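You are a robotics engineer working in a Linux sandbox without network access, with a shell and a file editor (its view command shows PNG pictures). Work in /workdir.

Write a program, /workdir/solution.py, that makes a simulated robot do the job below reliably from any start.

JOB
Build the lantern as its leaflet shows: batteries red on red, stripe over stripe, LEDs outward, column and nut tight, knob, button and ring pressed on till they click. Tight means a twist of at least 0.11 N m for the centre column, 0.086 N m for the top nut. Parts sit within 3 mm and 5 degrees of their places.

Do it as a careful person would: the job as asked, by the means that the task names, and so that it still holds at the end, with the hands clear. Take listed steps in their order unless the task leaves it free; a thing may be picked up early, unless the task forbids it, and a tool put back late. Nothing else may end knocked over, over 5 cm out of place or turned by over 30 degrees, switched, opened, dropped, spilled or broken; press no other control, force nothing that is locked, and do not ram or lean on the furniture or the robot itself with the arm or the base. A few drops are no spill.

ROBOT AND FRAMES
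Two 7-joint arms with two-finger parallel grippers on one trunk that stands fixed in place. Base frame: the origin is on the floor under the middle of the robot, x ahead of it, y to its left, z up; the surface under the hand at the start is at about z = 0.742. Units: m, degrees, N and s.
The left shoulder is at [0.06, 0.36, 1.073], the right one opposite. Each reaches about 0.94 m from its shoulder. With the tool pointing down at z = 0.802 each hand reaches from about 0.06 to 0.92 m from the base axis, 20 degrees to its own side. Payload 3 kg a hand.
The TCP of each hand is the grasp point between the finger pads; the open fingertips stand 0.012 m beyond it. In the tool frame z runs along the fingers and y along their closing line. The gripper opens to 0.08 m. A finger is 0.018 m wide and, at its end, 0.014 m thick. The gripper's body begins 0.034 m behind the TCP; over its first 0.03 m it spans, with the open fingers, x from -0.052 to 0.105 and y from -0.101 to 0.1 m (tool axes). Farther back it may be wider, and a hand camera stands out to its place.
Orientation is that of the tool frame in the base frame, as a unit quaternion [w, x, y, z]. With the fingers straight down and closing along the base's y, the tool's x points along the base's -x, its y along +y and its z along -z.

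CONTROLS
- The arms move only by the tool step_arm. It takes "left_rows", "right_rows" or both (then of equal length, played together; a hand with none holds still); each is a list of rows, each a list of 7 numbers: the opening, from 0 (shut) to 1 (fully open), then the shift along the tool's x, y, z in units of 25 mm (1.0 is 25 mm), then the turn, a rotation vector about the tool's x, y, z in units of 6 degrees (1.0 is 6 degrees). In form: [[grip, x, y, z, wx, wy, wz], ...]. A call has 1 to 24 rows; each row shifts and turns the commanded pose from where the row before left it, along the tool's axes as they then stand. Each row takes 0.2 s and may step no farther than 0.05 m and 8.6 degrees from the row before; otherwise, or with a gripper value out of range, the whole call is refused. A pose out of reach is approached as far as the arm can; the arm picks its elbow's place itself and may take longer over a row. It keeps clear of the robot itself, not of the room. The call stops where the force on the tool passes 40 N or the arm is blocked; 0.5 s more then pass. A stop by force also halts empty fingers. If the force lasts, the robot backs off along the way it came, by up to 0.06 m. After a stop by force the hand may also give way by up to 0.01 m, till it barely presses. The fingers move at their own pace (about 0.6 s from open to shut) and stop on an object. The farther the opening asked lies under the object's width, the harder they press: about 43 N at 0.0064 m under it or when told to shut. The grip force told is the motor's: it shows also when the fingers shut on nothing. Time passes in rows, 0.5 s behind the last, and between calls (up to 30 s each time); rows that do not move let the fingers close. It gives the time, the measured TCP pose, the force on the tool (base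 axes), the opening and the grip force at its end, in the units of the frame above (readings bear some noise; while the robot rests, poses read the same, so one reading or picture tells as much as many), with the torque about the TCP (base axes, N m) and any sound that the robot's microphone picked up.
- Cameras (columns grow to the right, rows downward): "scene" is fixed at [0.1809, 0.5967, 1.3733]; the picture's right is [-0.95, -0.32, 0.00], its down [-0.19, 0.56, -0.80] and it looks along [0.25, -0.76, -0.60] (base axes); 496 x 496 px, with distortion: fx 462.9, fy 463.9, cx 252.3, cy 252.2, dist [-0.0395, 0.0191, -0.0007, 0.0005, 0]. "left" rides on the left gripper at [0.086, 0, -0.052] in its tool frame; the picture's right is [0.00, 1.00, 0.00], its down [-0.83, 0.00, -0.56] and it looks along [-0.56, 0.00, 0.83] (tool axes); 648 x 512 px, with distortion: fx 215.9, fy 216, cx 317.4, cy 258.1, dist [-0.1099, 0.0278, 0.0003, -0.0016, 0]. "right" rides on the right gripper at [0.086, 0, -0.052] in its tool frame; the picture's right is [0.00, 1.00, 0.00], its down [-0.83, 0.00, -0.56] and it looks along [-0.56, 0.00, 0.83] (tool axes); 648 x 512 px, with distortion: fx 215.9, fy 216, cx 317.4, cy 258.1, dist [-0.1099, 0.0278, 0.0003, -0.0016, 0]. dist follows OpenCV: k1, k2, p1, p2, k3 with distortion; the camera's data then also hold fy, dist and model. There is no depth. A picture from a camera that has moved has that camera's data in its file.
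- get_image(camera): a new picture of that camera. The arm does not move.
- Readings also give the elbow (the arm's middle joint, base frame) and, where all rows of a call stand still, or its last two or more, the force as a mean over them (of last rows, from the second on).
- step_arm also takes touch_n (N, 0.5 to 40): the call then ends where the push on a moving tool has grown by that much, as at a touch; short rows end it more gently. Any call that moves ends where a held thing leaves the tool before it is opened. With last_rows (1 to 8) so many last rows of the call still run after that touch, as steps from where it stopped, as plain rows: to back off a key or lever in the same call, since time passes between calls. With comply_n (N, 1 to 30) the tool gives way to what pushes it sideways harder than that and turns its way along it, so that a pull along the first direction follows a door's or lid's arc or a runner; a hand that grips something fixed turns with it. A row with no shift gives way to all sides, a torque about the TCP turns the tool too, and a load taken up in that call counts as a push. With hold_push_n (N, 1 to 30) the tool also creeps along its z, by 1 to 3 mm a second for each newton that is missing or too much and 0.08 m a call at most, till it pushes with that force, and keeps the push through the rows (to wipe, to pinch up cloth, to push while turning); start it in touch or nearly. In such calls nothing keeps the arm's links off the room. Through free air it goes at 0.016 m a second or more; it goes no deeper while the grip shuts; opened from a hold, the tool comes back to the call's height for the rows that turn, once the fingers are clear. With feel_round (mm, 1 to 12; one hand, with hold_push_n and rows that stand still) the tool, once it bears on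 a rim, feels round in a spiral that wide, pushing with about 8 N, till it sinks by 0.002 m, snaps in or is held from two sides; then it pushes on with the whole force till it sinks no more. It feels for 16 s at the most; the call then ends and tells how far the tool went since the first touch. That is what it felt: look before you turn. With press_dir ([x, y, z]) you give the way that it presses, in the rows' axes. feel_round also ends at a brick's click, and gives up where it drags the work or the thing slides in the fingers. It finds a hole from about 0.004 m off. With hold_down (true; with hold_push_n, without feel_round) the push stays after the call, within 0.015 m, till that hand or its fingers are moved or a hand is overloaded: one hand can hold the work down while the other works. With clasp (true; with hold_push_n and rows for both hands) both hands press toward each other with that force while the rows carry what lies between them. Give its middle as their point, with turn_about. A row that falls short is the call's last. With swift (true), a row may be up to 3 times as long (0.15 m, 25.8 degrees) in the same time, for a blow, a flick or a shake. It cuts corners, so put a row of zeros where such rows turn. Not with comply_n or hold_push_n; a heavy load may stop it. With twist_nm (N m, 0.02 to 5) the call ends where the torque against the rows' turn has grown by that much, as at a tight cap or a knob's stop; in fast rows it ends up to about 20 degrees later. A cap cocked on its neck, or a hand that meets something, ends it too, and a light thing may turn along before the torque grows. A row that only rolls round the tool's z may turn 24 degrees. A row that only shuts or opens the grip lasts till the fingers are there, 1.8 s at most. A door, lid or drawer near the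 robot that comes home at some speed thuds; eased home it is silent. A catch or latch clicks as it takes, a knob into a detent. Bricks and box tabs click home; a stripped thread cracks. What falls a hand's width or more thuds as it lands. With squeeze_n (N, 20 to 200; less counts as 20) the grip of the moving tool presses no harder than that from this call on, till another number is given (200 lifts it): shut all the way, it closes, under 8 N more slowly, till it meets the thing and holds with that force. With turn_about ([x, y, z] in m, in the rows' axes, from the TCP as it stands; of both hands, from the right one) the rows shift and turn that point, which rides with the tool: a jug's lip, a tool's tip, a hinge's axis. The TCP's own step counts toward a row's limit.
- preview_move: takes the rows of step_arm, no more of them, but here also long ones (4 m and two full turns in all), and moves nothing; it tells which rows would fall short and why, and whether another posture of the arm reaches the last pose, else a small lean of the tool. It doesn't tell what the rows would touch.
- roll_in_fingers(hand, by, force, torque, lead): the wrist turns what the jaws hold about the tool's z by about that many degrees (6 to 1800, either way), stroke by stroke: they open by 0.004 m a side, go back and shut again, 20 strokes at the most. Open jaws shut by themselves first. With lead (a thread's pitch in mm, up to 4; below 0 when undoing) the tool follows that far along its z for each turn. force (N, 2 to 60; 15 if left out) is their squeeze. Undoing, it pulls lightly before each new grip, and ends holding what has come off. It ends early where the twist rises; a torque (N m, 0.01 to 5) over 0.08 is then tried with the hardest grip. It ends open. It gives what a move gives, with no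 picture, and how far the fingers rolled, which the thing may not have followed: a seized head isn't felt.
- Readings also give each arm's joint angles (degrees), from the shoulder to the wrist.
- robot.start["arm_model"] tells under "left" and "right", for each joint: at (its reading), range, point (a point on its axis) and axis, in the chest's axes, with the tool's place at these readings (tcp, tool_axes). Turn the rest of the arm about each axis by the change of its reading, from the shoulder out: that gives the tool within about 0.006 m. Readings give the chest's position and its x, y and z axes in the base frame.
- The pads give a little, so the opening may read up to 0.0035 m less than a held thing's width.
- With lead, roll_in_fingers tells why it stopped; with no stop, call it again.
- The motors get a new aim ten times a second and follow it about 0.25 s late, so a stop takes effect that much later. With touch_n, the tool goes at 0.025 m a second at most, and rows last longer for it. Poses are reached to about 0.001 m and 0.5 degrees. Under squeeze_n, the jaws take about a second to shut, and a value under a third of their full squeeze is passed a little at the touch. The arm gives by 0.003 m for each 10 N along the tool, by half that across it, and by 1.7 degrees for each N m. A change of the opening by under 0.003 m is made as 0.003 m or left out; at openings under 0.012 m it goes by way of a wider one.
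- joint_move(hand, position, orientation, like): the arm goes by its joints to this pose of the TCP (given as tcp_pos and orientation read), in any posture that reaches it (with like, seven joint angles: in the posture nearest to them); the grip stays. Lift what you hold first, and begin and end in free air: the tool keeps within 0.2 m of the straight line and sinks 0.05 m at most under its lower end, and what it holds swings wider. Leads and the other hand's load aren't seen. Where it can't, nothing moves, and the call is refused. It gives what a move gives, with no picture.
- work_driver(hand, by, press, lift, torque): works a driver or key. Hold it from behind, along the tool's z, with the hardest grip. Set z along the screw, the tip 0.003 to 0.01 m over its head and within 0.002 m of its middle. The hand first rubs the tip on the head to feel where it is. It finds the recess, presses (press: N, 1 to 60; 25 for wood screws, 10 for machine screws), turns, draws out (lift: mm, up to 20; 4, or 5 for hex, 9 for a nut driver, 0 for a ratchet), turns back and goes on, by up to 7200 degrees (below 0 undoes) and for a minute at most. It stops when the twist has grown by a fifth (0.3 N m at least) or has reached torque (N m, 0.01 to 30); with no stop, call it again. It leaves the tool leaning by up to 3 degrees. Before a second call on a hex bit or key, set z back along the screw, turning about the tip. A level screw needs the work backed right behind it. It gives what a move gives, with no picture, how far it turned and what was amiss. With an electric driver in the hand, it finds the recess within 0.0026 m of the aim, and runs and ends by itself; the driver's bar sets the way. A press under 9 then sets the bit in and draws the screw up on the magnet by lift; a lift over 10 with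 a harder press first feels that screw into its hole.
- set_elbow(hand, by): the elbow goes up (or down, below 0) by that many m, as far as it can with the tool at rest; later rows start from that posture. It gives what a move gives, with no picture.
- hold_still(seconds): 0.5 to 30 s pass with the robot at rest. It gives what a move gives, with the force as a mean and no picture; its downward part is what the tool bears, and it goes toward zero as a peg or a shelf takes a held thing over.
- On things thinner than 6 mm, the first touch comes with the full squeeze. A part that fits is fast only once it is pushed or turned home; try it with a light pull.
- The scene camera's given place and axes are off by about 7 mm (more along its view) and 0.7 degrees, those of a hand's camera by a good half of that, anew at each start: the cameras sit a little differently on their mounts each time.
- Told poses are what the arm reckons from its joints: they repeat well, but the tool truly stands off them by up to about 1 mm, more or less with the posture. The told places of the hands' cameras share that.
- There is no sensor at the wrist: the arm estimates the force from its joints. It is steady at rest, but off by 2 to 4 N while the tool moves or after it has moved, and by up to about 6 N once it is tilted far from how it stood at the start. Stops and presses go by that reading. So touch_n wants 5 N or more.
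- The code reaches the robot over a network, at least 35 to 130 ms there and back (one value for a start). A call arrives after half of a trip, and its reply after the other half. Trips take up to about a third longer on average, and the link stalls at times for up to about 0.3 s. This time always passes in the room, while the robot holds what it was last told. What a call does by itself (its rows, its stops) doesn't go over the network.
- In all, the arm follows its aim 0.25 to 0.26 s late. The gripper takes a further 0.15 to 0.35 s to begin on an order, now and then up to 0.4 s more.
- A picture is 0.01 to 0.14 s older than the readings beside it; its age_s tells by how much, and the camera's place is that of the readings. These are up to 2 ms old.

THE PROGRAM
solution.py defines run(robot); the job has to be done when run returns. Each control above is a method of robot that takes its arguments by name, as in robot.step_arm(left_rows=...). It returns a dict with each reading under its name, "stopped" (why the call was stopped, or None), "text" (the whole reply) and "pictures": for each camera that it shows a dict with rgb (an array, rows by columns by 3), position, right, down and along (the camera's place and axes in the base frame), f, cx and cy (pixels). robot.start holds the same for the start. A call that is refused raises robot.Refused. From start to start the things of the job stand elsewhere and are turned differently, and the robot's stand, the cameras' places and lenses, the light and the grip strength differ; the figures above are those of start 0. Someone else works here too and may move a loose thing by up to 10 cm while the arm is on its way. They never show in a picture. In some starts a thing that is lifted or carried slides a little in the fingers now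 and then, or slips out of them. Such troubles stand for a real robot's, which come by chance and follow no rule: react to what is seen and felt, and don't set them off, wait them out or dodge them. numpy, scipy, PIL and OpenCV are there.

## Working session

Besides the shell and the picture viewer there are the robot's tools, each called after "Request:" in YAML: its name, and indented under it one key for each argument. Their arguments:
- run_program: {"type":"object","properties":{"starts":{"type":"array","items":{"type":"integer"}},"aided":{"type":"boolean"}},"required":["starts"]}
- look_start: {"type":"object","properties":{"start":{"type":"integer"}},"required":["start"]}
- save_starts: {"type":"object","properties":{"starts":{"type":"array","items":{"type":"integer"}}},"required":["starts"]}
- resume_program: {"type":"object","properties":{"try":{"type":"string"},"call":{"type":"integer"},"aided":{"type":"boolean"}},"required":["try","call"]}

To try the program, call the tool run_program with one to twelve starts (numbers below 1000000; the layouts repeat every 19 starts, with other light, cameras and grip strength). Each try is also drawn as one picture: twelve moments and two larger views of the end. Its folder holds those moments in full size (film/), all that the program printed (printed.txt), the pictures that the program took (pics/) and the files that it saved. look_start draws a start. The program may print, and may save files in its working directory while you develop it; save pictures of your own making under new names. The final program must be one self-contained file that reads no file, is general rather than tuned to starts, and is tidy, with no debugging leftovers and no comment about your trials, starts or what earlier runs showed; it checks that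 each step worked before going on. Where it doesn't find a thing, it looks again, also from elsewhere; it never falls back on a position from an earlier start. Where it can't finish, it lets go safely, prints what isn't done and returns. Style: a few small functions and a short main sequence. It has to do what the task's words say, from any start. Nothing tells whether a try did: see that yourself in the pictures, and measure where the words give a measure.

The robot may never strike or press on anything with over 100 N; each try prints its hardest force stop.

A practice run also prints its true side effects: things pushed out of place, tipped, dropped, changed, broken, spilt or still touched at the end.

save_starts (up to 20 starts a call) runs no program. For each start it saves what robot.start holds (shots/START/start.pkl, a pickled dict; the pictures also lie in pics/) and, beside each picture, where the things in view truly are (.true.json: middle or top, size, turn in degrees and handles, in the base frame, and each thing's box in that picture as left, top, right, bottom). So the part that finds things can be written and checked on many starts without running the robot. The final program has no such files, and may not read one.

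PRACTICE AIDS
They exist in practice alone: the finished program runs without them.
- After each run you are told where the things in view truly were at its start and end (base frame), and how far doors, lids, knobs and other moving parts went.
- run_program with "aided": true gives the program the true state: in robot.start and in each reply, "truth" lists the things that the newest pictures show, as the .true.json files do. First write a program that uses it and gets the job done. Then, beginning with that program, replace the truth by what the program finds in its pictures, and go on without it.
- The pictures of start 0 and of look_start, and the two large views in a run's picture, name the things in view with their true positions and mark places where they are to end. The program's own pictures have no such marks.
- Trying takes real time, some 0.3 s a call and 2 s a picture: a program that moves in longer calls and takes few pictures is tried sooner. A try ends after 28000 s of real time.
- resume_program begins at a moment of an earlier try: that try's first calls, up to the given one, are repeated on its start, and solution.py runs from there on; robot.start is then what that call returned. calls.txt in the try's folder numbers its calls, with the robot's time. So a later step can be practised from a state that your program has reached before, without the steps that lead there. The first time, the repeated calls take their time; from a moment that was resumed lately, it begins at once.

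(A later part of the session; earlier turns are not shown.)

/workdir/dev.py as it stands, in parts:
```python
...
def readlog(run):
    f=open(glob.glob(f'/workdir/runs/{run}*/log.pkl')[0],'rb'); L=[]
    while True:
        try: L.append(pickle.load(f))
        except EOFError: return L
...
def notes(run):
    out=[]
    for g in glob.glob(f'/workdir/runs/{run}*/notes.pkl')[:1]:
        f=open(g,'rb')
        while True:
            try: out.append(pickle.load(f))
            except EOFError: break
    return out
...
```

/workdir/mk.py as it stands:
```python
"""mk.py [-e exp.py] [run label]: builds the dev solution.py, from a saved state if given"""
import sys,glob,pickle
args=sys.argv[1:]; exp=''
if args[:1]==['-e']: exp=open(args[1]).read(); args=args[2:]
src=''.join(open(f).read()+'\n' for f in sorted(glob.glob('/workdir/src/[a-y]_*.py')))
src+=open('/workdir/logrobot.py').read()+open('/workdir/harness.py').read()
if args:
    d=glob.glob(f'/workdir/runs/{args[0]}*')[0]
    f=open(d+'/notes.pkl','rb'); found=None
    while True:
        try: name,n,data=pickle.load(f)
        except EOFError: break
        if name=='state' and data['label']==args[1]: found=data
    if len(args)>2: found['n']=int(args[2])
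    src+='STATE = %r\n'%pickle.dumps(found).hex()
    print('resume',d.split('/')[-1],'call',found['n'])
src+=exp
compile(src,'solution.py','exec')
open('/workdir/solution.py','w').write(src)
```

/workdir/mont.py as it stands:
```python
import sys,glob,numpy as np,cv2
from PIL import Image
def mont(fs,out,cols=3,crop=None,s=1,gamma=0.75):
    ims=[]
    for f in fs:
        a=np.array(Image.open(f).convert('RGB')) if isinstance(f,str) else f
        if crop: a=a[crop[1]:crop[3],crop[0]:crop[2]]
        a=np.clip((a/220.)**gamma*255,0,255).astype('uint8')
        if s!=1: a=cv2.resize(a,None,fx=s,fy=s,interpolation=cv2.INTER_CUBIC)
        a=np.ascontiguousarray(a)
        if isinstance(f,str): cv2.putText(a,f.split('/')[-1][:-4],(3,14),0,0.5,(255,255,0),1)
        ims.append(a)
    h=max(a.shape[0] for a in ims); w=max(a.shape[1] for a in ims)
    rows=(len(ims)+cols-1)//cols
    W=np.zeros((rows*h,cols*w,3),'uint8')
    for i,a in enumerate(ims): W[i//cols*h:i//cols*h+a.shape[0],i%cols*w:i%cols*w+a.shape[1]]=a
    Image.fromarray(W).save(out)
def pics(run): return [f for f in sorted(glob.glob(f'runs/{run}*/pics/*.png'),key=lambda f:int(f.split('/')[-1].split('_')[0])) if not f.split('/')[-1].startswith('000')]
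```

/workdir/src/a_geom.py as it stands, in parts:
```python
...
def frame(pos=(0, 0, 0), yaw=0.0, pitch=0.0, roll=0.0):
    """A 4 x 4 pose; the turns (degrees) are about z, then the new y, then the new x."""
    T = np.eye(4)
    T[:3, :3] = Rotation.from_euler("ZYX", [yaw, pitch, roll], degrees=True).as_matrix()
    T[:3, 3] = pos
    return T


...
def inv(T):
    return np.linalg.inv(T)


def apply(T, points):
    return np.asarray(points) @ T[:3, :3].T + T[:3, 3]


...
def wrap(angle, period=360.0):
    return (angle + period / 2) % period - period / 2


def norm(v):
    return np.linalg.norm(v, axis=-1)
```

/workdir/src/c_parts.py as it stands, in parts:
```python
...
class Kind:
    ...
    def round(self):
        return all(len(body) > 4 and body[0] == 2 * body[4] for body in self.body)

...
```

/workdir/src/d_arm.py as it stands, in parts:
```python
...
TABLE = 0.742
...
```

```bash
cd /workdir && cat src/g_grips.py
```

```text
# ---------------------------------------------------------------- grips, and plans for them

ROUND = tuple(range(0, 360, 15))
LEANS = [side + lean for side in ROUND[::6] for lean in (0, 15, 25, 45, 65, 75)]
FINGERTIPS, PALM = 0.0123, -0.0347      # along the tool's z


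@dataclass
class Grip:
    pose: np.ndarray        # of the tool, in the part's frame
    width: float            # between the pads
    opening: float          # on the way to it


def grips(width, wider, heights, headings=(0,), lean=0):
    """Grips across a part's axis; sizes in mm."""
    return [Grip(pointing((0, 0, height * MM), yaw, lean), width * MM, min(width + wider, 80) * MM)
            for height in heights for yaw in headings]


@dataclass
class Part:
    """How a kind of part is handled; sizes in mm."""
    placing: list           # grips with which it is put in
    pinches: list           # grips that, at any lean, serve to move it over the table
    rim: float              # how far over its seat it stops if it misses
    over: float             # how far over its seat it is lined up
    spins: tuple = tuple(frame(yaw=yaw) for yaw in ROUND)    # turns that leave it the same
    passing: tuple = ()     # grips with which it is picked up lying and passed to the other hand
    free: float = 12        # how much wider the fingers are opened to let it go
    stop: float = 0         # how far over its seat the hand's way ends
    squeeze: float = 200


ALONG, ACROSS, FIXED = (90, -90), (0, 180), (np.eye(4),)
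RIMS = [Grip(frame(yaw=yaw) @ pointing((0.0447, 0, 0.0255), turn), 0.002, 0.018) for yaw in ROUND[::6] for turn in ALONG]
ENDS = [Grip(frame((0, 0, 0.035), roll=roll), 0.0695, 0.08) for roll in ALONG]
PARTS = {
    "base": Part([], RIMS, 0, 30, FIXED),
    "battery": Part(grips(64.8, 15, [30], ALONG), grips(64.8, 15, [17.5, 30], ALONG) + grips(21.5, 14, [17.5, 30], ACROSS),
                    11, 50, FIXED, free=15),
    "deck": Part(grips(50.7, 20, [50], ALONG), grips(50.7, 20, [50, 54], ALONG + ACROSS), 25, 60, FIXED, free=16),
    "button": Part(grips(12.9, 16, [17]), grips(12.9, 12, [7, 17], ROUND), 10, 45, free=6, stop=1.2),
    "knob": Part(grips(15.8, 16, [17]), grips(15.8, 12, [7, 17], ROUND), 10, 45, free=5, stop=1.2),
    "board": Part(grips(1.2, 19, [64], ALONG), grips(13.5, 10, [9, 25, 45, 61], ACROSS) + grips(1.2, 12, [9, 35, 62], ALONG) + ENDS,
                  10.5, 40, FIXED, grips(13.5, 10, [30, 20], ACROSS, 90)),
    "column": Part(grips(7.6, 16, [160]), grips(7, 12, [15, 40, 160], ROUND) + grips(15.6, 10, [65, 85, 105], ROUND),
                   54, 125, passing=grips(15.6, 10, [90, 105, 70], ROUND, 90), stop=5),
    "retainer": Part(grips(48.6, 21, [19]), grips(48.6, 16, [6.5, 19], ROUND), 70, 90, stop=15.3),
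    "globe": Part(grips(57.6, 22, [91]), grips(57.6, 20, [45, 70, 91], ROUND), 138, 158, free=16, stop=11.3, squeeze=20),
    "rod": Part(grips(5.6, 16, [85]), grips(5.6, 10, [9, 27, 45, 64, 82], ROUND), 16, 50,
                Part.spins + tuple(frame((0, 0, 0.091), yaw, 180) for yaw in ROUND), grips(5.6, 10, [45, 33], ROUND, 90), free=10),
    "hood": Part(grips(34.4, 21, [30]), grips(34.4, 21, [30, 33], ROUND), 53, 70, free=15),
    "nut": Part(grips(29, 16, [16]), grips(29, 14, [7, 16], ROUND), 24, 50, stop=7),
    "ring": Part(grips(5.6, 18, [40], ACROSS), grips(15.6, 10, [2], ALONG) + grips(35, 12, [28.5], ALONG) + grips(5.6, 12, [43], ACROSS),
                 9, 40, FIXED, grips(15.6, 10, [2], ALONG, 90), stop=1.5),
}


def part_of(name):
    return PARTS[family(name)]


def lowest(pose, points):
    return apply(pose, points)[:, 2].min()


def above_table(pose, candidates):
    """Those grips on a thing that come from above, raised till the fingertips clear the table."""
    for grip in candidates:
        tool, points = pose @ grip.pose, hand_points(round(grip.opening, 3))
        if tool[2, 2] < -0.69 and abs(tool[2, 1]) < 0.35:
            lift = max(0, TABLE - lowest(tool, points[points[:, 2] > 0]))
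            on_pad = -lift * tool[2, :3]
            if abs(on_pad[0]) < 0.0075 and on_pad[2] < 0.012 and lowest(raised(tool, lift), points[points[:, 2] < -0.03]) > TABLE + 0.003:
                yield Grip(inv(pose) @ raised(tool, lift), grip.width, grip.opening)


def leaning_grips(name, pose):
    """All grips that serve to move a thing, however it lies."""
    own = solids_of(name, np.eye(4))
    for lean in LEANS[:1 if name == "base" else None]:
        for grip in above_table(pose, [Grip(g.pose @ frame(pitch=-lean), g.width, g.opening) for g in part_of(name).pinches]):
            points = hand_points(round(grip.opening, 3))
            if clearance(grip.pose, points if lean else points[points[:, 2] < -0.03], own) > 0.002:
                yield grip


@dataclass
class Plan:
    worth: float = -1.0     # about 1 if it is easy, below 0 if it cannot be done
    name: str = None
    arm: Arm = None
    grip: Grip = None
    spin: np.ndarray = None     # the turn that the thing is taken to have
    target: int = 0
    second: Grip = None     # the other hand's grip, if it is passed on


def best(plans):
    return max(plans, key=lambda plan: plan.worth, default=Plan())


def placings(bench, arm, name, targets, snug):
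    """How easy it is to hold a thing at the easiest of the targets, with each grip; snug are the things that it fits into."""
    part, solids = part_of(name), bench.obstacles(arm, name, *snug)
    return [(*max((bench.comfort(arm, target @ grip.pose, grip.width + part.free * MM, solids), k) for k, target in enumerate(targets)), grip)
            for grip in part.placing]


def plan_direct(bench, name, targets, snug, without=()):
    """The best way for one hand to bring a thing to one of the targets."""
    plans, pose = [], bench.scene[name]
    for arm in bench.arms:
        solids = bench.obstacles(arm, name, *without, *snug[:99 * (norm((pose - targets[0])[:3, 3]) < 0.015)])
        for put, k, grip in placings(bench, arm, name, targets, snug):
            for spin in part_of(name).spins:
                pick = bench.comfort(arm, pose @ spin @ grip.pose, grip.opening, solids) if put > 0 and tilt_of(pose @ spin) < 30 else -1
                plans.append(Plan(min(pick, put) + 0.1 * max(pick, put) + 0.03 * (arm is bench.arm), name, arm, grip, spin, k))
    return best(plans)


def plan_passing(bench, name, targets, snug):
    """The best way for one hand to pick up a lying thing and for the other to bring it to one of the targets."""
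    plans, part = [], part_of(name)
    for arm in bench.arms:
        put, k, second = max(placings(bench, bench.other(arm), name, targets, snug), key=lambda option: option[0])
        solids = bench.obstacles(arm, name)
        for spin in part.spins[::len(ROUND)]:
            pose = bench.scene[name] @ spin
            for grip in above_table(pose, part.passing):
                pick = bench.comfort(arm, pose @ grip.pose, grip.opening, solids) - 3 * abs((pose @ grip.pose)[2, 1])
                plans.append(Plan(min(pick, put) - 10 * abs((grip.pose - part.passing[0].pose)[2, 3]), name, arm, grip, spin, k, second))
    return best(plans)


def setting_down(name, hold):
    """What is missing at best if a held thing is to come down as it should lie, and the tool's pose for that, over the origin."""
    kind, points, options = kind_of(name), hand_points(0.04), []
    for lean in range(-60, 61, 5):
        tool = pointing((0, 0, 0), 0, lean)
        thing = lowest(tool @ hold, kind.corners)
        floor = min(thing, lowest(tool, points[points[:, 2] > 0]))
        if lowest(tool, points[points[:, 2] < -0.03]) > floor + 0.004:
            miss = abs(tilt_of(tool @ hold) - 90 * bool(part_of(name).passing)) + 2 * (thing - floor) / MM
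            options.append((miss + abs(lean) / 10, moved(tool, (*-apply(tool @ hold, kind.middle)[:2], TABLE - floor))))
    return min(options, key=lambda option: option[0])


def plan_shift(bench, name, without=()):
    """The best way to pick a thing up so as to set it down elsewhere, turned toward the way it should lie."""
    plans, pose, kind = [], bench.scene[name], kind_of(name)
    solids = [bench.obstacles(arm, name, *without) for arm in bench.arms]
    for grip in leaning_grips(name, pose):
        tool = pose @ grip.pose
        for arm, near in zip(bench.arms, solids):
            pick = bench.comfort(arm, tool, grip.opening, near)
            if pick > 0.1:
                aside = norm(grip.pose[:3, 3] - kind.middle) / np.ptp(kind.corners, axis=0).max()
                cost = setting_down(name, inv(grip.pose))[0] / 70 + 2 * abs(tool[2, 1]) + aside / 2
                plans.append(Plan(4 + min(pick, 0.6) + 0.1 * pick - cost + tool[2, 2] ** 2 / 5, name, arm, grip, np.eye(4)))
    return best(plans)


def push_ways(bench, name):
    """Shifts along which a thing slides freely to where it has more room, best first."""
    pose, kind, others, ways = bench.scene[name], kind_of(name), bench.scene.solids(name), []
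    body, along = apply(pose, body_points(name)), pose[:3, np.argmax(np.ptp(kind.corners, axis=0))]
    for angle, length in itertools.product(ROUND[::6 if np.ptp(kind.corners) > 0.06 else 2], (0.03, 0.06, 0.09, 0.12)):
        shift = frame(yaw=angle + np.degrees(np.arctan2(along[1], along[0])))[:3, 0] * length
        rooms = [clearance(frame(part * shift), body, others, 0.03) for part in np.linspace(0, 1, 9)]
        if min(rooms) > min(rooms[0], 0.002) - 0.003 and Solid(bench.scene["mat"], 640, 800, -10, 300).distance(body + shift).max() < 0:
            around = clearance(frame(shift + (0, 0, 0.04)), apply(pose, [kind.middle]), others, 0.11)
            ways.append((rooms[-1] + around - length / 10, shift))
    return [shift for _, shift in sorted(ways, key=lambda way: -way[0])]


def pushers(name, pose, way):
    """Tool poses with the shut fingertips just behind a thing that is to be pushed along a way, and how good each is."""
    points, own, body = hand_points(0.0), solids_of(name, pose), apply(pose, kind_of(name).corners)
    across, floor = np.cross(way, (0, 0, 1)), max(TABLE, body[:, 2].min())
    for turn, lean, sway in itertools.product(ROUND[::2], (0, 15, -15, 30, -30, 45, -45), (0, 18, -18)):
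        tool = pointing((0, 0, 0), turn + np.degrees(np.arctan2(way[1], way[0])), lean, sway)
        tips = apply(tool, points[points[:, 2] > 0])
        low = tips[tips[:, 2] < tips[:, 2].min() + max(MM, (body[:, 2].max() - floor) / 2)]
        spare, reach = np.ptp(low @ across) / 2, (np.ptp(body @ way) + np.ptp(low @ way)) / 2
        for aside in (0, spare, -spare):
            spot = apply(pose, kind_of(name).middle) - low.mean(0) - reach * way + aside * across
            start = moved(tool, (*spot[:2], floor - tips[:, 2].min()))
            while clearance(start, points, own) < 0.003:
                start = moved(start, -0.003 * way)
            yield start, 60 * min(spare - abs(aside), 0.007) - abs(lean) / 200 - abs(np.sin(np.radians(2 * turn))) / 4


def plan_push(bench, name):
    """The best way to push a thing into the open: the arm, the tool's first pose and its shift."""
    others, points = bench.scene.solids(name), hand_points(0.0)

    @functools.cache
    def starts(*way):
        return [(tool, good) for tool, good in pushers(name, bench.scene[name], np.array(way)) if clearance(tool, points, others, 0.003) > MM]

    for shift in push_ways(bench, name):
        stages = np.linspace(0, 1, 5)[:, None] * shift
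        options = [(good + 100 * room, tool) for tool, good in starts(*(shift / norm(shift)).round(6))
                   if (room := min(clearance(moved(tool, stage), points, others, 0.005) for stage in stages)) > MM]
        for (_, tool), arm in itertools.product(sorted(options, key=lambda option: -option[0])[:60], bench.arms):
            if all(bench.comfort(arm, moved(tool, stage), 0, bench.obstacles(arm, name)) > 0.15 for stage in stages[::2]):
                return arm, tool, shift
    return None, None, None


def gaps(solids, spots):
    return np.min([solid.distance(spots + (0, 0, height)) - height / 3 for solid in solids for height in (0, 0.1)], axis=0)


def free_spot(bench, name, arm):
    """The freest spot on the table: for the base between the arms and well off the racks, for a part in easy reach of the arm."""
    scene = bench.scene
    spots = np.vstack([GRID[::10, ::10].reshape(-1, 3), scene[name][:3, 3]])
    spots = spots[Solid(scene["mat"], 540, 680, -10, 10).distance(spots) < 0]
    worth = np.minimum(gaps(scene.solids(name), spots), 0.11) - 0.01 * norm(spots - scene[name][:3, 3])
    reach, other = (norm((spots - hand.chain.points[0])[:, :2]) for hand in (arm, bench.other(arm)))
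    if name == "base":
        worth = np.minimum(worth, 0.085) + np.minimum(gaps(scene.solids(*LOOSE), spots), 0.15) / 4 - 0.05 * np.abs(spots[:, 1])
        easy = (np.maximum(reach, other) < 0.72) & (np.abs(spots[:, 1]) < 0.15) & (spots[:, 0] > max(0.37, scene["mat"][0, 3] - 0.22))
    else:
        easy = (reach > 0.48) & (reach < 0.68) & (np.abs(spots[:, 1] - arm.home[1, 3] / 2) < 0.2)
    return spots[np.argmax(worth - ~easy)]
```

```bash
cd /workdir && cat > chk2.py <<'EOF'
"""true offsets of the boards, before and after the retainer"""
from dev import *
places=[(-15,0,50,-90),(0,-15,50,0),(15,0,50,90),(0,15,50,180)]
for d in sorted(glob.glob(f'runs/{sys.argv[1]}*')):
    r=d.split('/')[-1]; L=readlog(r); S={x['label']:n for k,n,x in notes(r) if k=='state'}
    if 'retainer' not in S: continue
    out=[]
    for a,b in ((S['board 4'],S['column']),(S['retainer'],S['hood']),(S['hood'],len(L))):
        E=[]
        for n,kw,x in L[a:b]:
            T=x.get('truth',[]) if n=='get_image' else []; bs=[t for t in T if t['name']=='lantern base']
            for t in T:
                if bs and t['name']=='led board':
                    p=apply(inv(frame((*bs[0]['centre'][:2],TABLE),bs[0]['yaw'])),[*t['centre'][:2],t['foot_top_z'][0]])*1000
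                    k=int(np.argmin([norm(p[:2]-q[:2]) for q in places])); q=places[k]
                    E.append((k,norm(p[:2]-q[:2]),p[2]-q[2],t['tilt'],wrap(t['yaw']-bs[0]['yaw']-q[3])))
        if E:
            E=np.array(E); out.append('n%d xy %.1f z %.1f tilt %.0f yaw %.0f'%(len(set(E[:,0])),*np.abs(E).max(0)[1:]))
        else: out.append('unseen')
    print(r,' | '.join(out))
EOF
python3 chk2.py 041; python3 chk2.py 040; ls runs | tail -30; ls runs/041*start78*/
```

```text
041_start66 n4 xy 2.3 z 0.0 tilt 4 yaw 0 | n4 xy 2.2 z 0.0 tilt 4 yaw 0 | n3 xy 2.2 z 0.0 tilt 4 yaw 0
041_start70 n4 xy 1.7 z 0.0 tilt 4 yaw 1 | n4 xy 2.9 z 0.0 tilt 4 yaw 0 | n4 xy 2.9 z 0.0 tilt 4 yaw 0
041_start72 n4 xy 2.3 z 0.0 tilt 4 yaw 0 | n4 xy 2.7 z 0.0 tilt 4 yaw 0 | n4 xy 2.7 z 0.0 tilt 4 yaw 1
041_start73 n4 xy 2.2 z 0.0 tilt 4 yaw 0 | n4 xy 2.5 z 0.0 tilt 4 yaw 0 | n4 xy 2.5 z 0.0 tilt 4 yaw 0
041_start74 n4 xy 1.8 z 0.0 tilt 4 yaw 0 | n4 xy 2.9 z 0.0 tilt 4 yaw 0 | n4 xy 2.4 z 0.0 tilt 4 yaw 0
041_start75 n4 xy 2.1 z 0.0 tilt 4 yaw 1 | n4 xy 2.1 z 0.0 tilt 4 yaw 0 | unseen
041_start76 n4 xy 2.5 z 0.0 tilt 4 yaw 0 | n4 xy 2.0 z 0.0 tilt 4 yaw 0 | n4 xy 2.9 z 0.0 tilt 4 yaw 0
041_start77 n4 xy 2.2 z 0.0 tilt 4 yaw 0 | n4 xy 2.4 z 0.0 tilt 4 yaw 0 | n4 xy 2.4 z 0.0 tilt 4 yaw 0
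041_start78 n4 xy 3.1 z 0.0 tilt 4 yaw 0 | n4 xy 2.1 z 0.0 tilt 4 yaw 0 | n3 xy 3.0 z 0.0 tilt 4 yaw 1
040_start60 n4 xy 2.2 z 0.0 tilt 4 yaw 1 | n4 xy 2.0 z 0.0 tilt 4 yaw 0 | n3 xy 3.0 z 0.0 tilt 4 yaw 0
040_start61 n4 xy 2.3 z 0.0 tilt 4 yaw 0 | n4 xy 1.9 z 0.0 tilt 4 yaw 0 | n3 xy 2.7 z 0.0 tilt 4 yaw 0
040_start63 n4 xy 1.3 z 0.0 tilt 4 yaw 1 | n4 xy 2.5 z 0.0 tilt 4 yaw 0 | n4 xy 2.5 z 0.0 tilt 4 yaw 0
040_start65 n4 xy 2.1 z 0.0 tilt 4 yaw 0 | n4 xy 2.1 z 0.0 tilt 4 yaw 0 | n4 xy 3.0 z 0.0 tilt 4 yaw 0
040_start67 n4 xy 2.5 z 0.0 tilt 4 yaw 0 | n4 xy 2.5 z 0.0 tilt 4 yaw 0 | n4 xy 2.2 z 0.0 tilt 4 yaw 0
040_start68 n4 xy 2.0 z 0.0 tilt 4 yaw 1 | n4 xy 2.5 z 0.0 tilt 4 yaw 0 | n3 xy 1.4 z 0.0 tilt 4 yaw 1
040_start69 n4 xy 2.1 z 0.0 tilt 4 yaw 1 | n4 xy 2.1 z 0.0 tilt 4 yaw 1 | n4 xy 3.0 z 0.0 tilt 4 yaw 1
038_start53
038_start56
038_start59
038_start60
038_start61
038_start62
038_start63
038_start64
038_start65
039_start53
040_start60
040_start61
040_start63
040_start65
040_start66
040_start67
040_start68
040_start69
040_start70
040_start71
041_start66
041_start70
041_start72
041_start73
041_start74
041_start75
041_start76
041_start77
041_start78
x041_start71
calls.txt
dev.txt
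film
film.png
log.pkl
notes.pkl
pics
printed.txt
solution.pyTraceback (most recent call last):
  File "/workdir/chk2.py", line 8, in <module>
    for a,b in ((S['board 4'],S['column']),(S['retainer'],S['hood']),(S['hood'],len(L))):
                                                          ~^^^^^^^^
KeyError: 'hood'
```

```bash
cd /workdir && cat > chk3.py <<'EOF'
from dev import *
import collections
places=[(-15,0,50,-90),(0,-15,50,0),(15,0,50,90),(0,15,50,180)]
rows=[]
first=True
for d in sorted(glob.glob('runs/04[01]*')+glob.glob('runs/03[78]*')):
    r=d.split('/')[-1]
    try: L=readlog(r); S={x['label']:n for k,n,x in notes(r) if k=='state'}
    except Exception as e: continue
    if 'retainer' not in S: continue
    last={}
    for n,kw,x in L[S['retainer']:]:
        T=x.get('truth',[]) if n=='get_image' else []; bs=[t for t in T if t['name']=='lantern base']; dk=[t for t in T if t['name']=='lantern deck']
        for t in T:
            if bs and dk and t['name']=='led board':
                if first: print(t); first=False
                p=apply(inv(frame((*bs[0]['centre'][:2],TABLE),bs[0]['yaw'])),[*t['centre'][:2],t['foot_top_z'][0]])*1000
                p2=apply(inv(frame((*dk[0]['centre'][:2],TABLE),bs[0]['yaw'])),[*t['centre'][:2],t['foot_top_z'][0]])*1000
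                k=int(np.argmin([norm(p[:2]-q[:2]) for q in places])); q=np.array(places[k][:2])/15
                last[k]=(t['tilt'],p[:2]@q-15,p2[:2]@q-15,p[:2]@[-q[1],q[0]])
    rows+=list(last.values())
R=np.array(rows)
for tilt in sorted(set(R[:,0])):
    for s in (1,-1):
        m=(R[:,0]==tilt)&(np.sign(R[:,1])==s)
        if m.any(): print(tilt,s,m.sum(),R[m,1:].mean(0).round(2),R[m,1:].std(0).round(2))
EOF
python3 chk3.py
```

```text
{'name': 'led board', 'centre': [0.497, 0.023, 0.827], 'size': [0.014, 0.002, 0.07], 'yaw': 120.0, 'tilt': 0, 'foot_top_z': [0.792, 0.862]}
0.0 1 36 [ 0.34  0.1  -0.  ] [0.37 0.4  0.49]
0.0 -1 15 [-0.36 -0.01  0.12] [0.33 0.46 0.48]
1.0 -1 1 [-0.68  0.22 -0.06] [0. 0. 0.]
2.0 -1 2 [-0.98 -0.98  0.23] [0.02 0.02 0.01]
3.0 -1 5 [-1.67 -1.77 -0.45] [0.51 0.41 0.57]
4.0 -1 72 [-2.   -1.98 -0.1 ] [0.47 0.38 0.48]
```

```bash
cd /workdir && python3 mk.py && cat harness.py logrobot.py && df -h /workdir | tail -1 && du -sh runs
```

```text
import traceback as _tb
STATE = None; COUNT = 99
def save_state(B, k, given=None):
    label = STEPS[k - 1][1] if k else 'survey'
    same = [s[1] for s in STEPS]
    if k and same.count(label) > 1: label += ' %d' % same[:k].count(label)
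    label = given or label
    B.robot.note('state', dict(load=B.load and vars(B.load), label=label, k=k, scene=dict(B.scene), built=B.built, fallen=B.fallen, arm=B.arms.index(B.arm),
        arms=[dict(mount=a.mount, opening=a.opening) for a in B.arms],
        start={k: B.robot.start[k] for k in ('arm_model', 'chest position')}, n=B.robot.n))
    B.robot.note('mounts', {a.side: a.mount for a in B.arms})
    log('== state', label, 'call', B.robot.n, 't %.0f' % B.arm.reply['t'], 'cpu %.0f' % time.process_time())
def begin(robot):
    robot = Logged(robot)
    if STATE is None:
        B = Bench(robot); B.survey(); save_state(B, 0); return B, 0
    S = _pickle.loads(bytes.fromhex(STATE))
    robot.start = {**S['start'], **robot.start}; robot.n = S['n']
    if 'left_tcp_pos' not in robot.start: robot.start.update(robot.hold_still(seconds=0.5))
    B = Bench(robot); B.scene.update(S['scene']); B.built = S['built']; B.fallen = S.get('fallen', set()); B.arm = B.arms[S['arm']]
    for a, d in zip(B.arms, S['arms']): a.mount, a.opening = d['mount'], d['opening']
    B.robot.note('mounts', {a.side: a.mount for a in B.arms})
    return B, S['k']
def tell(B, *names):
    rep = B.robot.get_image(camera='scene')
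    log('   truth', [(t['name'][-8:], [round(v * 1000) for v in t['centre'][:2]], t['yaw'], t['tilt'], round((t['foot_top_z'][0] - TABLE) * 1000))
                       for t in rep.get('truth', []) if any(n in t['name'] for n in names)], 'mine', vec(B.scene['base'])[[0, 1, 5]])
def run(robot):
    B, first = begin(robot); k = first
    try:
        for k in range(first, min(len(STEPS), first + COUNT)):
            step, *details = STEPS[k]
            step(B, *details)
            if 'truth' in B.arm.reply: tell(B, 'lantern base', details[0].rstrip(' 1234'))
            save_state(B, k + 1)
        B.park()
        print('ALL DONE')
    except Exception:
        print('FAILED', STEPS[k][1], 'at call', B.robot.n); _tb.print_exc(limit=-2, file=__import__('sys').stdout); say(B.arm); B.arm.look(); save_state(B, k, 'failed')

import pickle as _pickle
class Logged:
    def __init__(self, robot):
        self._r = robot; self.start = robot.start; self.Refused = robot.Refused; self.n = 0
        self._f = open('log.pkl', 'wb')
        _pickle.dump(('start', {}, {k: v for k, v in robot.start.items() if k != 'pictures'}), self._f)
    def note(self, name, data):
        with open('notes.pkl','ab') as f: _pickle.dump((name, self.n, data), f)
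    def __getattr__(self, name):
        def call(**kw):
            rep = getattr(self._r, name)(**kw)
            self.n += 1
            _pickle.dump((name, kw, {k: v for k, v in rep.items() if k != 'pictures'}), self._f); self._f.flush()
            return rep
        return call
np.set_printoptions(precision=2,suppress=True,linewidth=200)
def vec(T): return np.r_[T[:3,3]*1000,Rotation.from_matrix(T[:3,:3]).as_rotvec(degrees=True)]
def extras(rep):
    return [l for l in rep['text'].split('\n') if not l.startswith(('t:','left_','right_','chest','left joints','right joints','stops so far','truth'))]
def say(A,*a):
    log('#%d'%getattr(A.robot,'n',0),*a, 'pos',np.round((A.pose[:3,3]-[0,0,TABLE])*1000,1),'F',A.force,'T',A.reply[A.side+'_torque'],'w',A.width,A.reply[A.side+'_grasp_force'],[e[:170] for e in extras(A.reply) if 'changed by as much' not in e] or '')
def truth(robot,name):
    return [frame((*t['centre'][:2],t['foot_top_z'][0]),t['yaw']) for t in robot.start['truth'] if t['name']==name]
def viewpose(target,yaw,lean,dist):
    T=pointing((0,0,0),yaw,lean); C=T@CAMERA
    return moved(T,np.array(target)-C[:3,2]*dist-C[:3,3])
_devlog = open('dev.txt', 'w', buffering=1)
def log(*a): print(*a, file=_devlog)
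/dev/vda        252G  3.8G   78G   5% /
2.0G	runs
```

```bash
cd /workdir && cat src/e_find.py src/e_gfall.py
```

```text
# ---------------------------------------------------------------- finding things

LOOSE = ("deck", "hood", "base", "battery 1", "battery 2", "retainer", "ring", "nut", "button", "knob", "globe")
CELL = 0.002
GRID = np.stack(np.meshgrid(np.arange(0.16, 1.14, CELL), np.arange(-0.70, 0.56, CELL), [TABLE], indexing="ij"), -1)[:, :, 0]


def sharpness(view, points):
    """How well a view shows the points: best from near and from straight above."""
    offset = view.camera[:3, 3] - points
    return (offset[..., 2] / norm(offset)) ** 3 / norm(offset) ** 2


def edge_field(views, colour, height, covers):
    """The direction of the colour's rise all over the table at a height, as the views agree on it."""
    points = GRID + [0, 0, height]
    total, weights = 0, 1e-3
    for view in views:
        seen = apply(inv(view.camera), points)
        uv = view.pixels(seen)
        weight = cv2.erode(sample(view.open_pixels(covers), uv), np.ones((5, 5))) * (seen[..., 2] > 0.02)
        weight = weight * sharpness(view, points)
        rise = np.stack(np.gradient(cv2.GaussianBlur(sample(view.layer(colour), uv), (0, 0), 0.9)), -1)
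        total = total + rise * (weight / np.sqrt((rise ** 2).sum(-1) + 3.0 ** 2))[..., None]
        weights = weights + weight
    return (total / weights[..., None]).astype(np.float32)


def outline_match(field, corners):
    """For each cell, how much of a flat outline around it lies on edges that rise inward."""
    a, b = corners[:, :2] / CELL, np.roll(corners[:, :2], -1, 0) / CELL
    half = int(np.abs(a).max()) + 2
    kernel = np.zeros((2 * half + 1, 2 * half + 1, 2), np.float32)
    for p, q in zip(a, b):
        count = int(norm(q - p) * 2) + 1
        cells = np.round(np.linspace(p, q, count + 1)[:-1]).astype(int) + half
        np.add.at(kernel, (cells[:, 0], cells[:, 1]), np.array([p[1] - q[1], q[0] - p[0]]) / count)
    return sum(cv2.filter2D(field[..., k], -1, kernel[..., k], borderType=cv2.BORDER_CONSTANT) for k in (0, 1)) / norm(b - a).sum()


def edge_support(views, masks, pieces, pose, reach):
    """The mean strength of the edges along the pieces' outlines, each piece counting alike."""
    steps = [find_edges(view, [piece], inv(view.camera) @ pose, reach, mask)[3]
             for view, mask in zip(views, masks) for piece in pieces]
    return np.mean([np.clip(s, 0, 15).sum() / max(len(s), 1) for s in steps])


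def best_views(views, pose, covers, count=2):
    def worth(view):
        shown = sample(view.open_pixels(covers), view.project(apply(pose, cylinder(25, 10)))[None]).mean()
        return shown * sharpness(view, pose[:3, 3])
    return sorted(views, key=worth)[-count:]


def search(kind, views, allowed, covers, height=0.0):
    """The likeliest pose of a thing of this kind at a height over the allowed cells, and how well it matches there."""
    corners, colour = kind.key
    middle = frame((*corners[:, :2].mean(0), 0))
    pivot = inv(frame(np.array(kind.rest[:3]) * MM, *kind.rest[3:])) @ middle
    field = edge_field(views, colour, corners[0, 2] + height, covers)
    matches = np.array([outline_match(field, apply(frame(yaw=yaw) @ inv(middle), corners)) for yaw in kind.yaws])
    match, results = matches.max(0) * allowed, []
    while len(results) < kind.tries and all(score ** 2 < match.max() for score, _ in results):
        cell = np.unravel_index(np.argmax(match), match.shape)
        pose = frame(GRID[cell] + (0, 0, height), kind.yaws[np.argmax(matches[:, cell[0], cell[1]])]) @ inv(pivot)
        near = best_views(views, pose, covers)
        masks = [view.open_pixels(covers) for view in near]
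        for reach in (4, 1.5):
            pose = max((pose @ pivot @ frame(yaw=360 * k / kind.faces) @ inv(pivot) for k in range(kind.faces)),
                       key=lambda p: edge_support(near, masks, kind.looks, p, reach))
            pose, share = fit_standing(near, kind.looks, pose, covers, reaches=(reach + 2, 3, 2))
        results.append((np.sqrt(max(match[cell], 0)) * share, pose))
        match[norm(GRID - GRID[cell]) < 0.015] = 0
    score, pose = max(results, key=lambda result: result[0])
    return pose, score


def family(name):
    return name.rstrip(" 1234")


def rack_of(name):
    return next((rack for rack in RACKS if name in RACKS[rack]), None)


def kind_of(name):
    return KINDS[family(name)]


def bodies_of(name):
    return [(*body, 0, 0, 0)[:7] for body in kind_of(name).body]


def solids_of(name, pose):
    """The room that a thing takes, with what lies under it."""
    under = max(0, pose[2, 3] - TABLE) / MM * (tilt_of(pose) < 10)
    solids = [Solid(pose, sx, sy, z0 - under, *rest) for sx, sy, z0, *rest in bodies_of(name)]
    return solids + [Solid(pose @ SHEET, 304, 424, -150, 3)] * (name == "leaflet")


def covers_of(name, pose):
    if name in ("mat", "globe"):
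        return []
    covers = [block(sx, sy, z0, z1, x, y, corner) for sx, sy, z0, z1, corner, x, y in bodies_of(name)]
    if name == "leaflet":
        covers = [np.vstack(covers + [kind_of(name).looks[0][0]])]
    return [apply(pose, corners) for corners in covers]


class Scene(dict):
    """The poses of the things, by name."""

    def solids(self, *without):
        return [solid for name, pose in self.items() if name not in without for solid in solids_of(name, pose)]

    def covers(self, *without):
        return [cover for name, pose in self.items() if name not in without for cover in covers_of(name, pose)]

    def free_cells(self, *without, gap=0.004):
        """Cells of the table that the known things leave free."""
        points = GRID.reshape(-1, 3) + [0, 0, 0.003]
        free = Solid(self["mat"], 680, 940, -10, 10, y=-15).distance(points) < 0
        for solid in self.solids(*without):
            near = free & (norm(points - solid.pose[:3, 3]) < norm(solid.half) + gap)
            free[near] = solid.distance(points[near]) > gap
        return free.reshape(GRID.shape[:2])

    def find(self, name, views, allowed=None):
        """Looks for a thing all over the table and notes its pose; False if it does not show."""
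        allowed = self.free_cells(name) if allowed is None else allowed
        pose, score = search(kind_of(name), views, allowed, self.covers(name))
        log("find", name, round(score, 2), vec(pose)[[0, 1, 5]])
        if score > kind_of(name).least:
            self[name] = pose
            self.update({part: pose @ frame((0, y * MM, 0.006)) for part, y in RACKS.get(name, {}).items()})
        return score > kind_of(name).least

    def map_table(self, views_by_hand):
        """Finds everything in the hands' first pictures, and with them how each camera sits."""
        views = sum(views_by_hand, [])
        self.find("mat", views, True)
        self.find("leaflet", views, norm(GRID - self["mat"][:3, 3] - (0.13, 0, 0)) < 0.15)
        large = [name for name in LOOSE[:3] if self.find(name, views)]
        for own in views_by_hand:
            mount = calibrate(own, [(KINDS[name].looks, self[name]) for name in large])
            for view in own:
                view.mount = mount
        for name in ("mat", "leaflet", *large):
            near = best_views(views, self[name], []) if name in large else views
            self[name] = fit_standing(near, KINDS[name].looks, self[name])[0]
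        for name in (*RACKS, *LOOSE[3:]):
            self.find(name, views)
# ---------------------------------------------------------------- finding things that have fallen

# A fallen thing lies on one of its sides or leans, and may be turned end for end.
FALLS = [frame(yaw=yaw, pitch=pitch, roll=roll) @ side for side in (np.eye(4), frame(pitch=90), frame(roll=90))
         for yaw in np.arange(0, 360, 7.5) for pitch, roll in ((0, 0), (11, 0), (22, 0), (36, 0), (0, 11), (0, 22), (0, 36))]
FLIPS = [np.eye(4), frame(yaw=180), frame(pitch=180), frame(roll=180)]
TUMBLES = [frame(yaw=yaw, pitch=90) for yaw in range(0, 360, 45)]


def footing(solids, x, y, half=0.1):
    """Points round a spot on which a thing could rest: on the table, and on top of the solids."""
    steps = np.arange(-half, half + MM, 0.004)
    flat = np.stack(np.meshgrid(x + steps, y + steps, [0]), -1).reshape(-1, 3)
    tops = [flat[solid.distance(flat + (0, 0, solid.pose[2, 3])) < 0] + (0, 0, solid.high[2] - MM)
            for solid in solids if solid.high[2] < TABLE + 0.165]
    return np.vstack([flat + (0, 0, TABLE)] + tops)


def edge_maps(view, colour, mask):
    """For each of 16 outward directions, how well each pixel would do as a point of an outline."""
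    down, right = np.gradient(cv2.GaussianBlur(view.layer(colour), (0, 0), 1.0))
    size = np.sqrt(down ** 2 + right ** 2 + 2.5 ** 2)
    maps = [np.clip(-(right * np.cos(a) + down * np.sin(a)) / size, 0, 1) ** 3 for a in np.arange(16) * np.pi / 8]
    maps = [cv2.GaussianBlur(cv2.dilate(m.astype(np.float32), np.ones((5, 5))), (0, 0), 1.0) for m in maps]
    return np.where(mask > 0, maps, np.float32(0.25))


def rough_poses(kind, views, masks, feet):
    """Poses, best first, in which the outlines roughly lie on edges while the thing rests on one of the feet."""
    pieces = [piece for piece in kind.looks if np.ptp(piece[0], axis=0).min() > MM][:4]
    maps = [[edge_maps(view, colour, mask) for _, colour in pieces] for view, mask in zip(views, masks)]
    found = []
    for fall in FALLS:
        turned = apply(fall, kind.corners)
        pose, score = moved(fall, -turned[turned[:, 2] < turned[:, 2].min() + MM].mean(0)), 0
        for view, mask, own in zip(views, masks, maps):
            to_camera = inv(view.camera)
            centres = (view.K @ apply(to_camera, feet).T).astype(np.float32)
            for (corners, _), edges in zip(pieces, own):
                points, _, normals = outline(view, corners, to_camera @ moved(pose, feet.mean(0)), 6.0)
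                way = np.round(np.arctan2(normals[:, 1:], normals[:, :1]) * 8 / np.pi).astype(int) % 16
                u, v, w = centres[:, None] + (view.K @ to_camera[:3, :3] @ apply(pose, points).T).astype(np.float32)[..., None]
                v, u = (np.clip(a / np.maximum(w, 0.01) + 0.5, 0, size - 1).astype(int) for a, size in zip((v, u), mask.shape))
                score = score + (edges[way, v, u] - 0.4).sum(0)
        found += [(score[k], moved(pose, feet[k])) for k in np.argsort(score)[-2:]]
    return [pose for _, pose in sorted(found, key=lambda entry: -entry[0])], pieces


def distinct(kind, poses, solids, count):
    """The first poses that lie neither inside a solid nor in nearly the same room as an earlier one."""
    kept, size, middle = [], np.ptp(kind.corners, axis=0), kind.middle
    for pose in poses:
        room = np.r_[apply(pose, middle), ((pose[:3, :3] * size) @ pose[:3, :3].T).ravel() / 3]
        if len(kept) < count and all(norm(room - other) > 0.007 for other, _ in kept) and clearance(pose, middle[None], solids) > 0:
            kept.append((room, pose))
    return [pose for _, pose in kept]


class Sight:
    """Pictures of one spot, with the covers and solids that hide parts of it."""

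    def __init__(self, views, covers, solids):
        self.views, self.solids = views, solids
        self.masks = [view.open_pixels(covers) for view in views]

    def hidden(self, view, points, in_hole):
        """Which points lie behind a solid; those inside one count only if the thing may stand in a hole."""
        rays = view.camera[:3, 3] - points
        rays = points + rays / norm(rays)[:, None] * (np.linspace(0, 0.36, 15) ** 2)[:, None, None]
        inside = np.zeros(rays.shape[:2], bool)
        for solid in self.solids:
            near = ((rays > solid.low) & (rays < solid.high)).all(-1)
            inside[near] |= solid.distance(rays[near]) < -MM / 2
        return inside.any(0) & (in_hole | ~inside[0])

    def evidence(self, pieces, pose):
        """By how many more of the outlines' points lie on an edge than do not, and out of how many."""
        matches, count = [], 0
        for view, mask in zip(self.views, self.masks):
            points, edges, _, steps = find_edges(view, pieces, inv(view.camera) @ pose, 1.5, mask)
            points, count = apply(pose, points), count + len(points)
            match = np.clip(steps / 5, 0, 1) / (1 + (norm(edges - view.project(points)) / 1.6) ** 4)
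            matches = np.r_[matches, match[~self.hidden(view, points, abs(pose[2, 2]) > 0.99)]]
        return np.sum(matches - 0.45), max(len(matches), 0.6 * count, 50)

    def fit(self, pieces, middle, poses, reaches):
        """The poses near the given ones in which the outlines lie on edges, best first."""
        fitted = []
        for pose in poses:
            x, _ = fit([(view, mask, pieces, lambda x, c=inv(view.camera): c @ nudged(pose, x, middle))
                        for view, mask in zip(self.views, self.masks)], [0.005] * 3 + [0.2] * 3, reaches)
            fitted.append(nudged(pose, x, middle))
        return sorted(fitted, key=lambda pose: -self.evidence(pieces, pose)[0])


def laid_flat(kind, pose):
    """The pose in which a thing would rest on the table, on the side that is lowest."""
    down = pose[:3, np.argmax(np.abs(pose[2, :3]))]
    turn = np.cross(down * np.sign(down[2]), (0, 0, 1))
    pose = nudged(pose, [0, 0, 0, *turn / np.sinc(np.arcsin(norm(turn)) / np.pi)], kind.middle)
    return raised(pose, TABLE - apply(pose, kind.corners)[:, 2].min())


def search_fallen(scene, name, views, spot, likely):
    """The pose of a thing that lies anyhow near a spot, or near one of the likely poses, and how well it matches there."""
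    kind, solids = kind_of(name), scene.solids()
    twins, middle = scene.covers(*[other for other in scene if family(other) != family(name)]), kind.middle
    sight = Sight(views, twins, scene.solids("mat", "base", "globe"))

    def worth(pose):
        """A long thing does not stand on its head, and its foot stays near where it came down."""
        unlikely = 100 * (middle[2] > 0.03 and tilt_of(pose) > 125) + 100 * norm((pose - likely[0])[:2, 3])
        return sight.evidence(kind.pieces, pose)[0] - unlikely * (middle[2] > 0.03)

    poses, pieces = rough_poses(kind, views, sight.masks, footing(solids, *spot))
    poses = sight.fit(pieces, middle, distinct(kind, poses, solids, 25), (7, 4, 2.5))
    flips = FLIPS + [frame(yaw=90), frame(yaw=-90)] * (kind.faces == 4) + TUMBLES * (name in ("knob", "button"))
    poses = [pose @ frame(middle) @ flip @ frame((0, 0, slide) - middle) for pose in distinct(kind, poses, solids, 5)
             for flip in flips for slide in ((-0.018, -0.009, 0, 0.009, 0.018) if middle[2] > 0.06 else (0,))]
    poses = sight.fit(kind.pieces, middle, poses, (4, 2.5, 2))
    poses += sight.fit(kind.pieces, middle, [pose for pose in likely if norm(pose[:2, 3] - spot) < 0.15], (8, 5, 3, 2))
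    pose = max(poses, key=worth, default=likely[0])
    if kind.round:
        pose = pose @ frame(yaw=np.degrees(np.arctan2(pose[2, 1], pose[2, 0])))
    flat = fit_standing(views, kind.pieces, laid_flat(kind, pose), twins, reaches=(3, 2, 2))[0]
    (lying, _), (leaning, count) = sight.evidence(kind.pieces, flat), sight.evidence(kind.pieces, pose)
    log("flat?", round(lying), round(leaning), count)
    return flat if lying > 0.9 * leaning else pose, leaning / count
```

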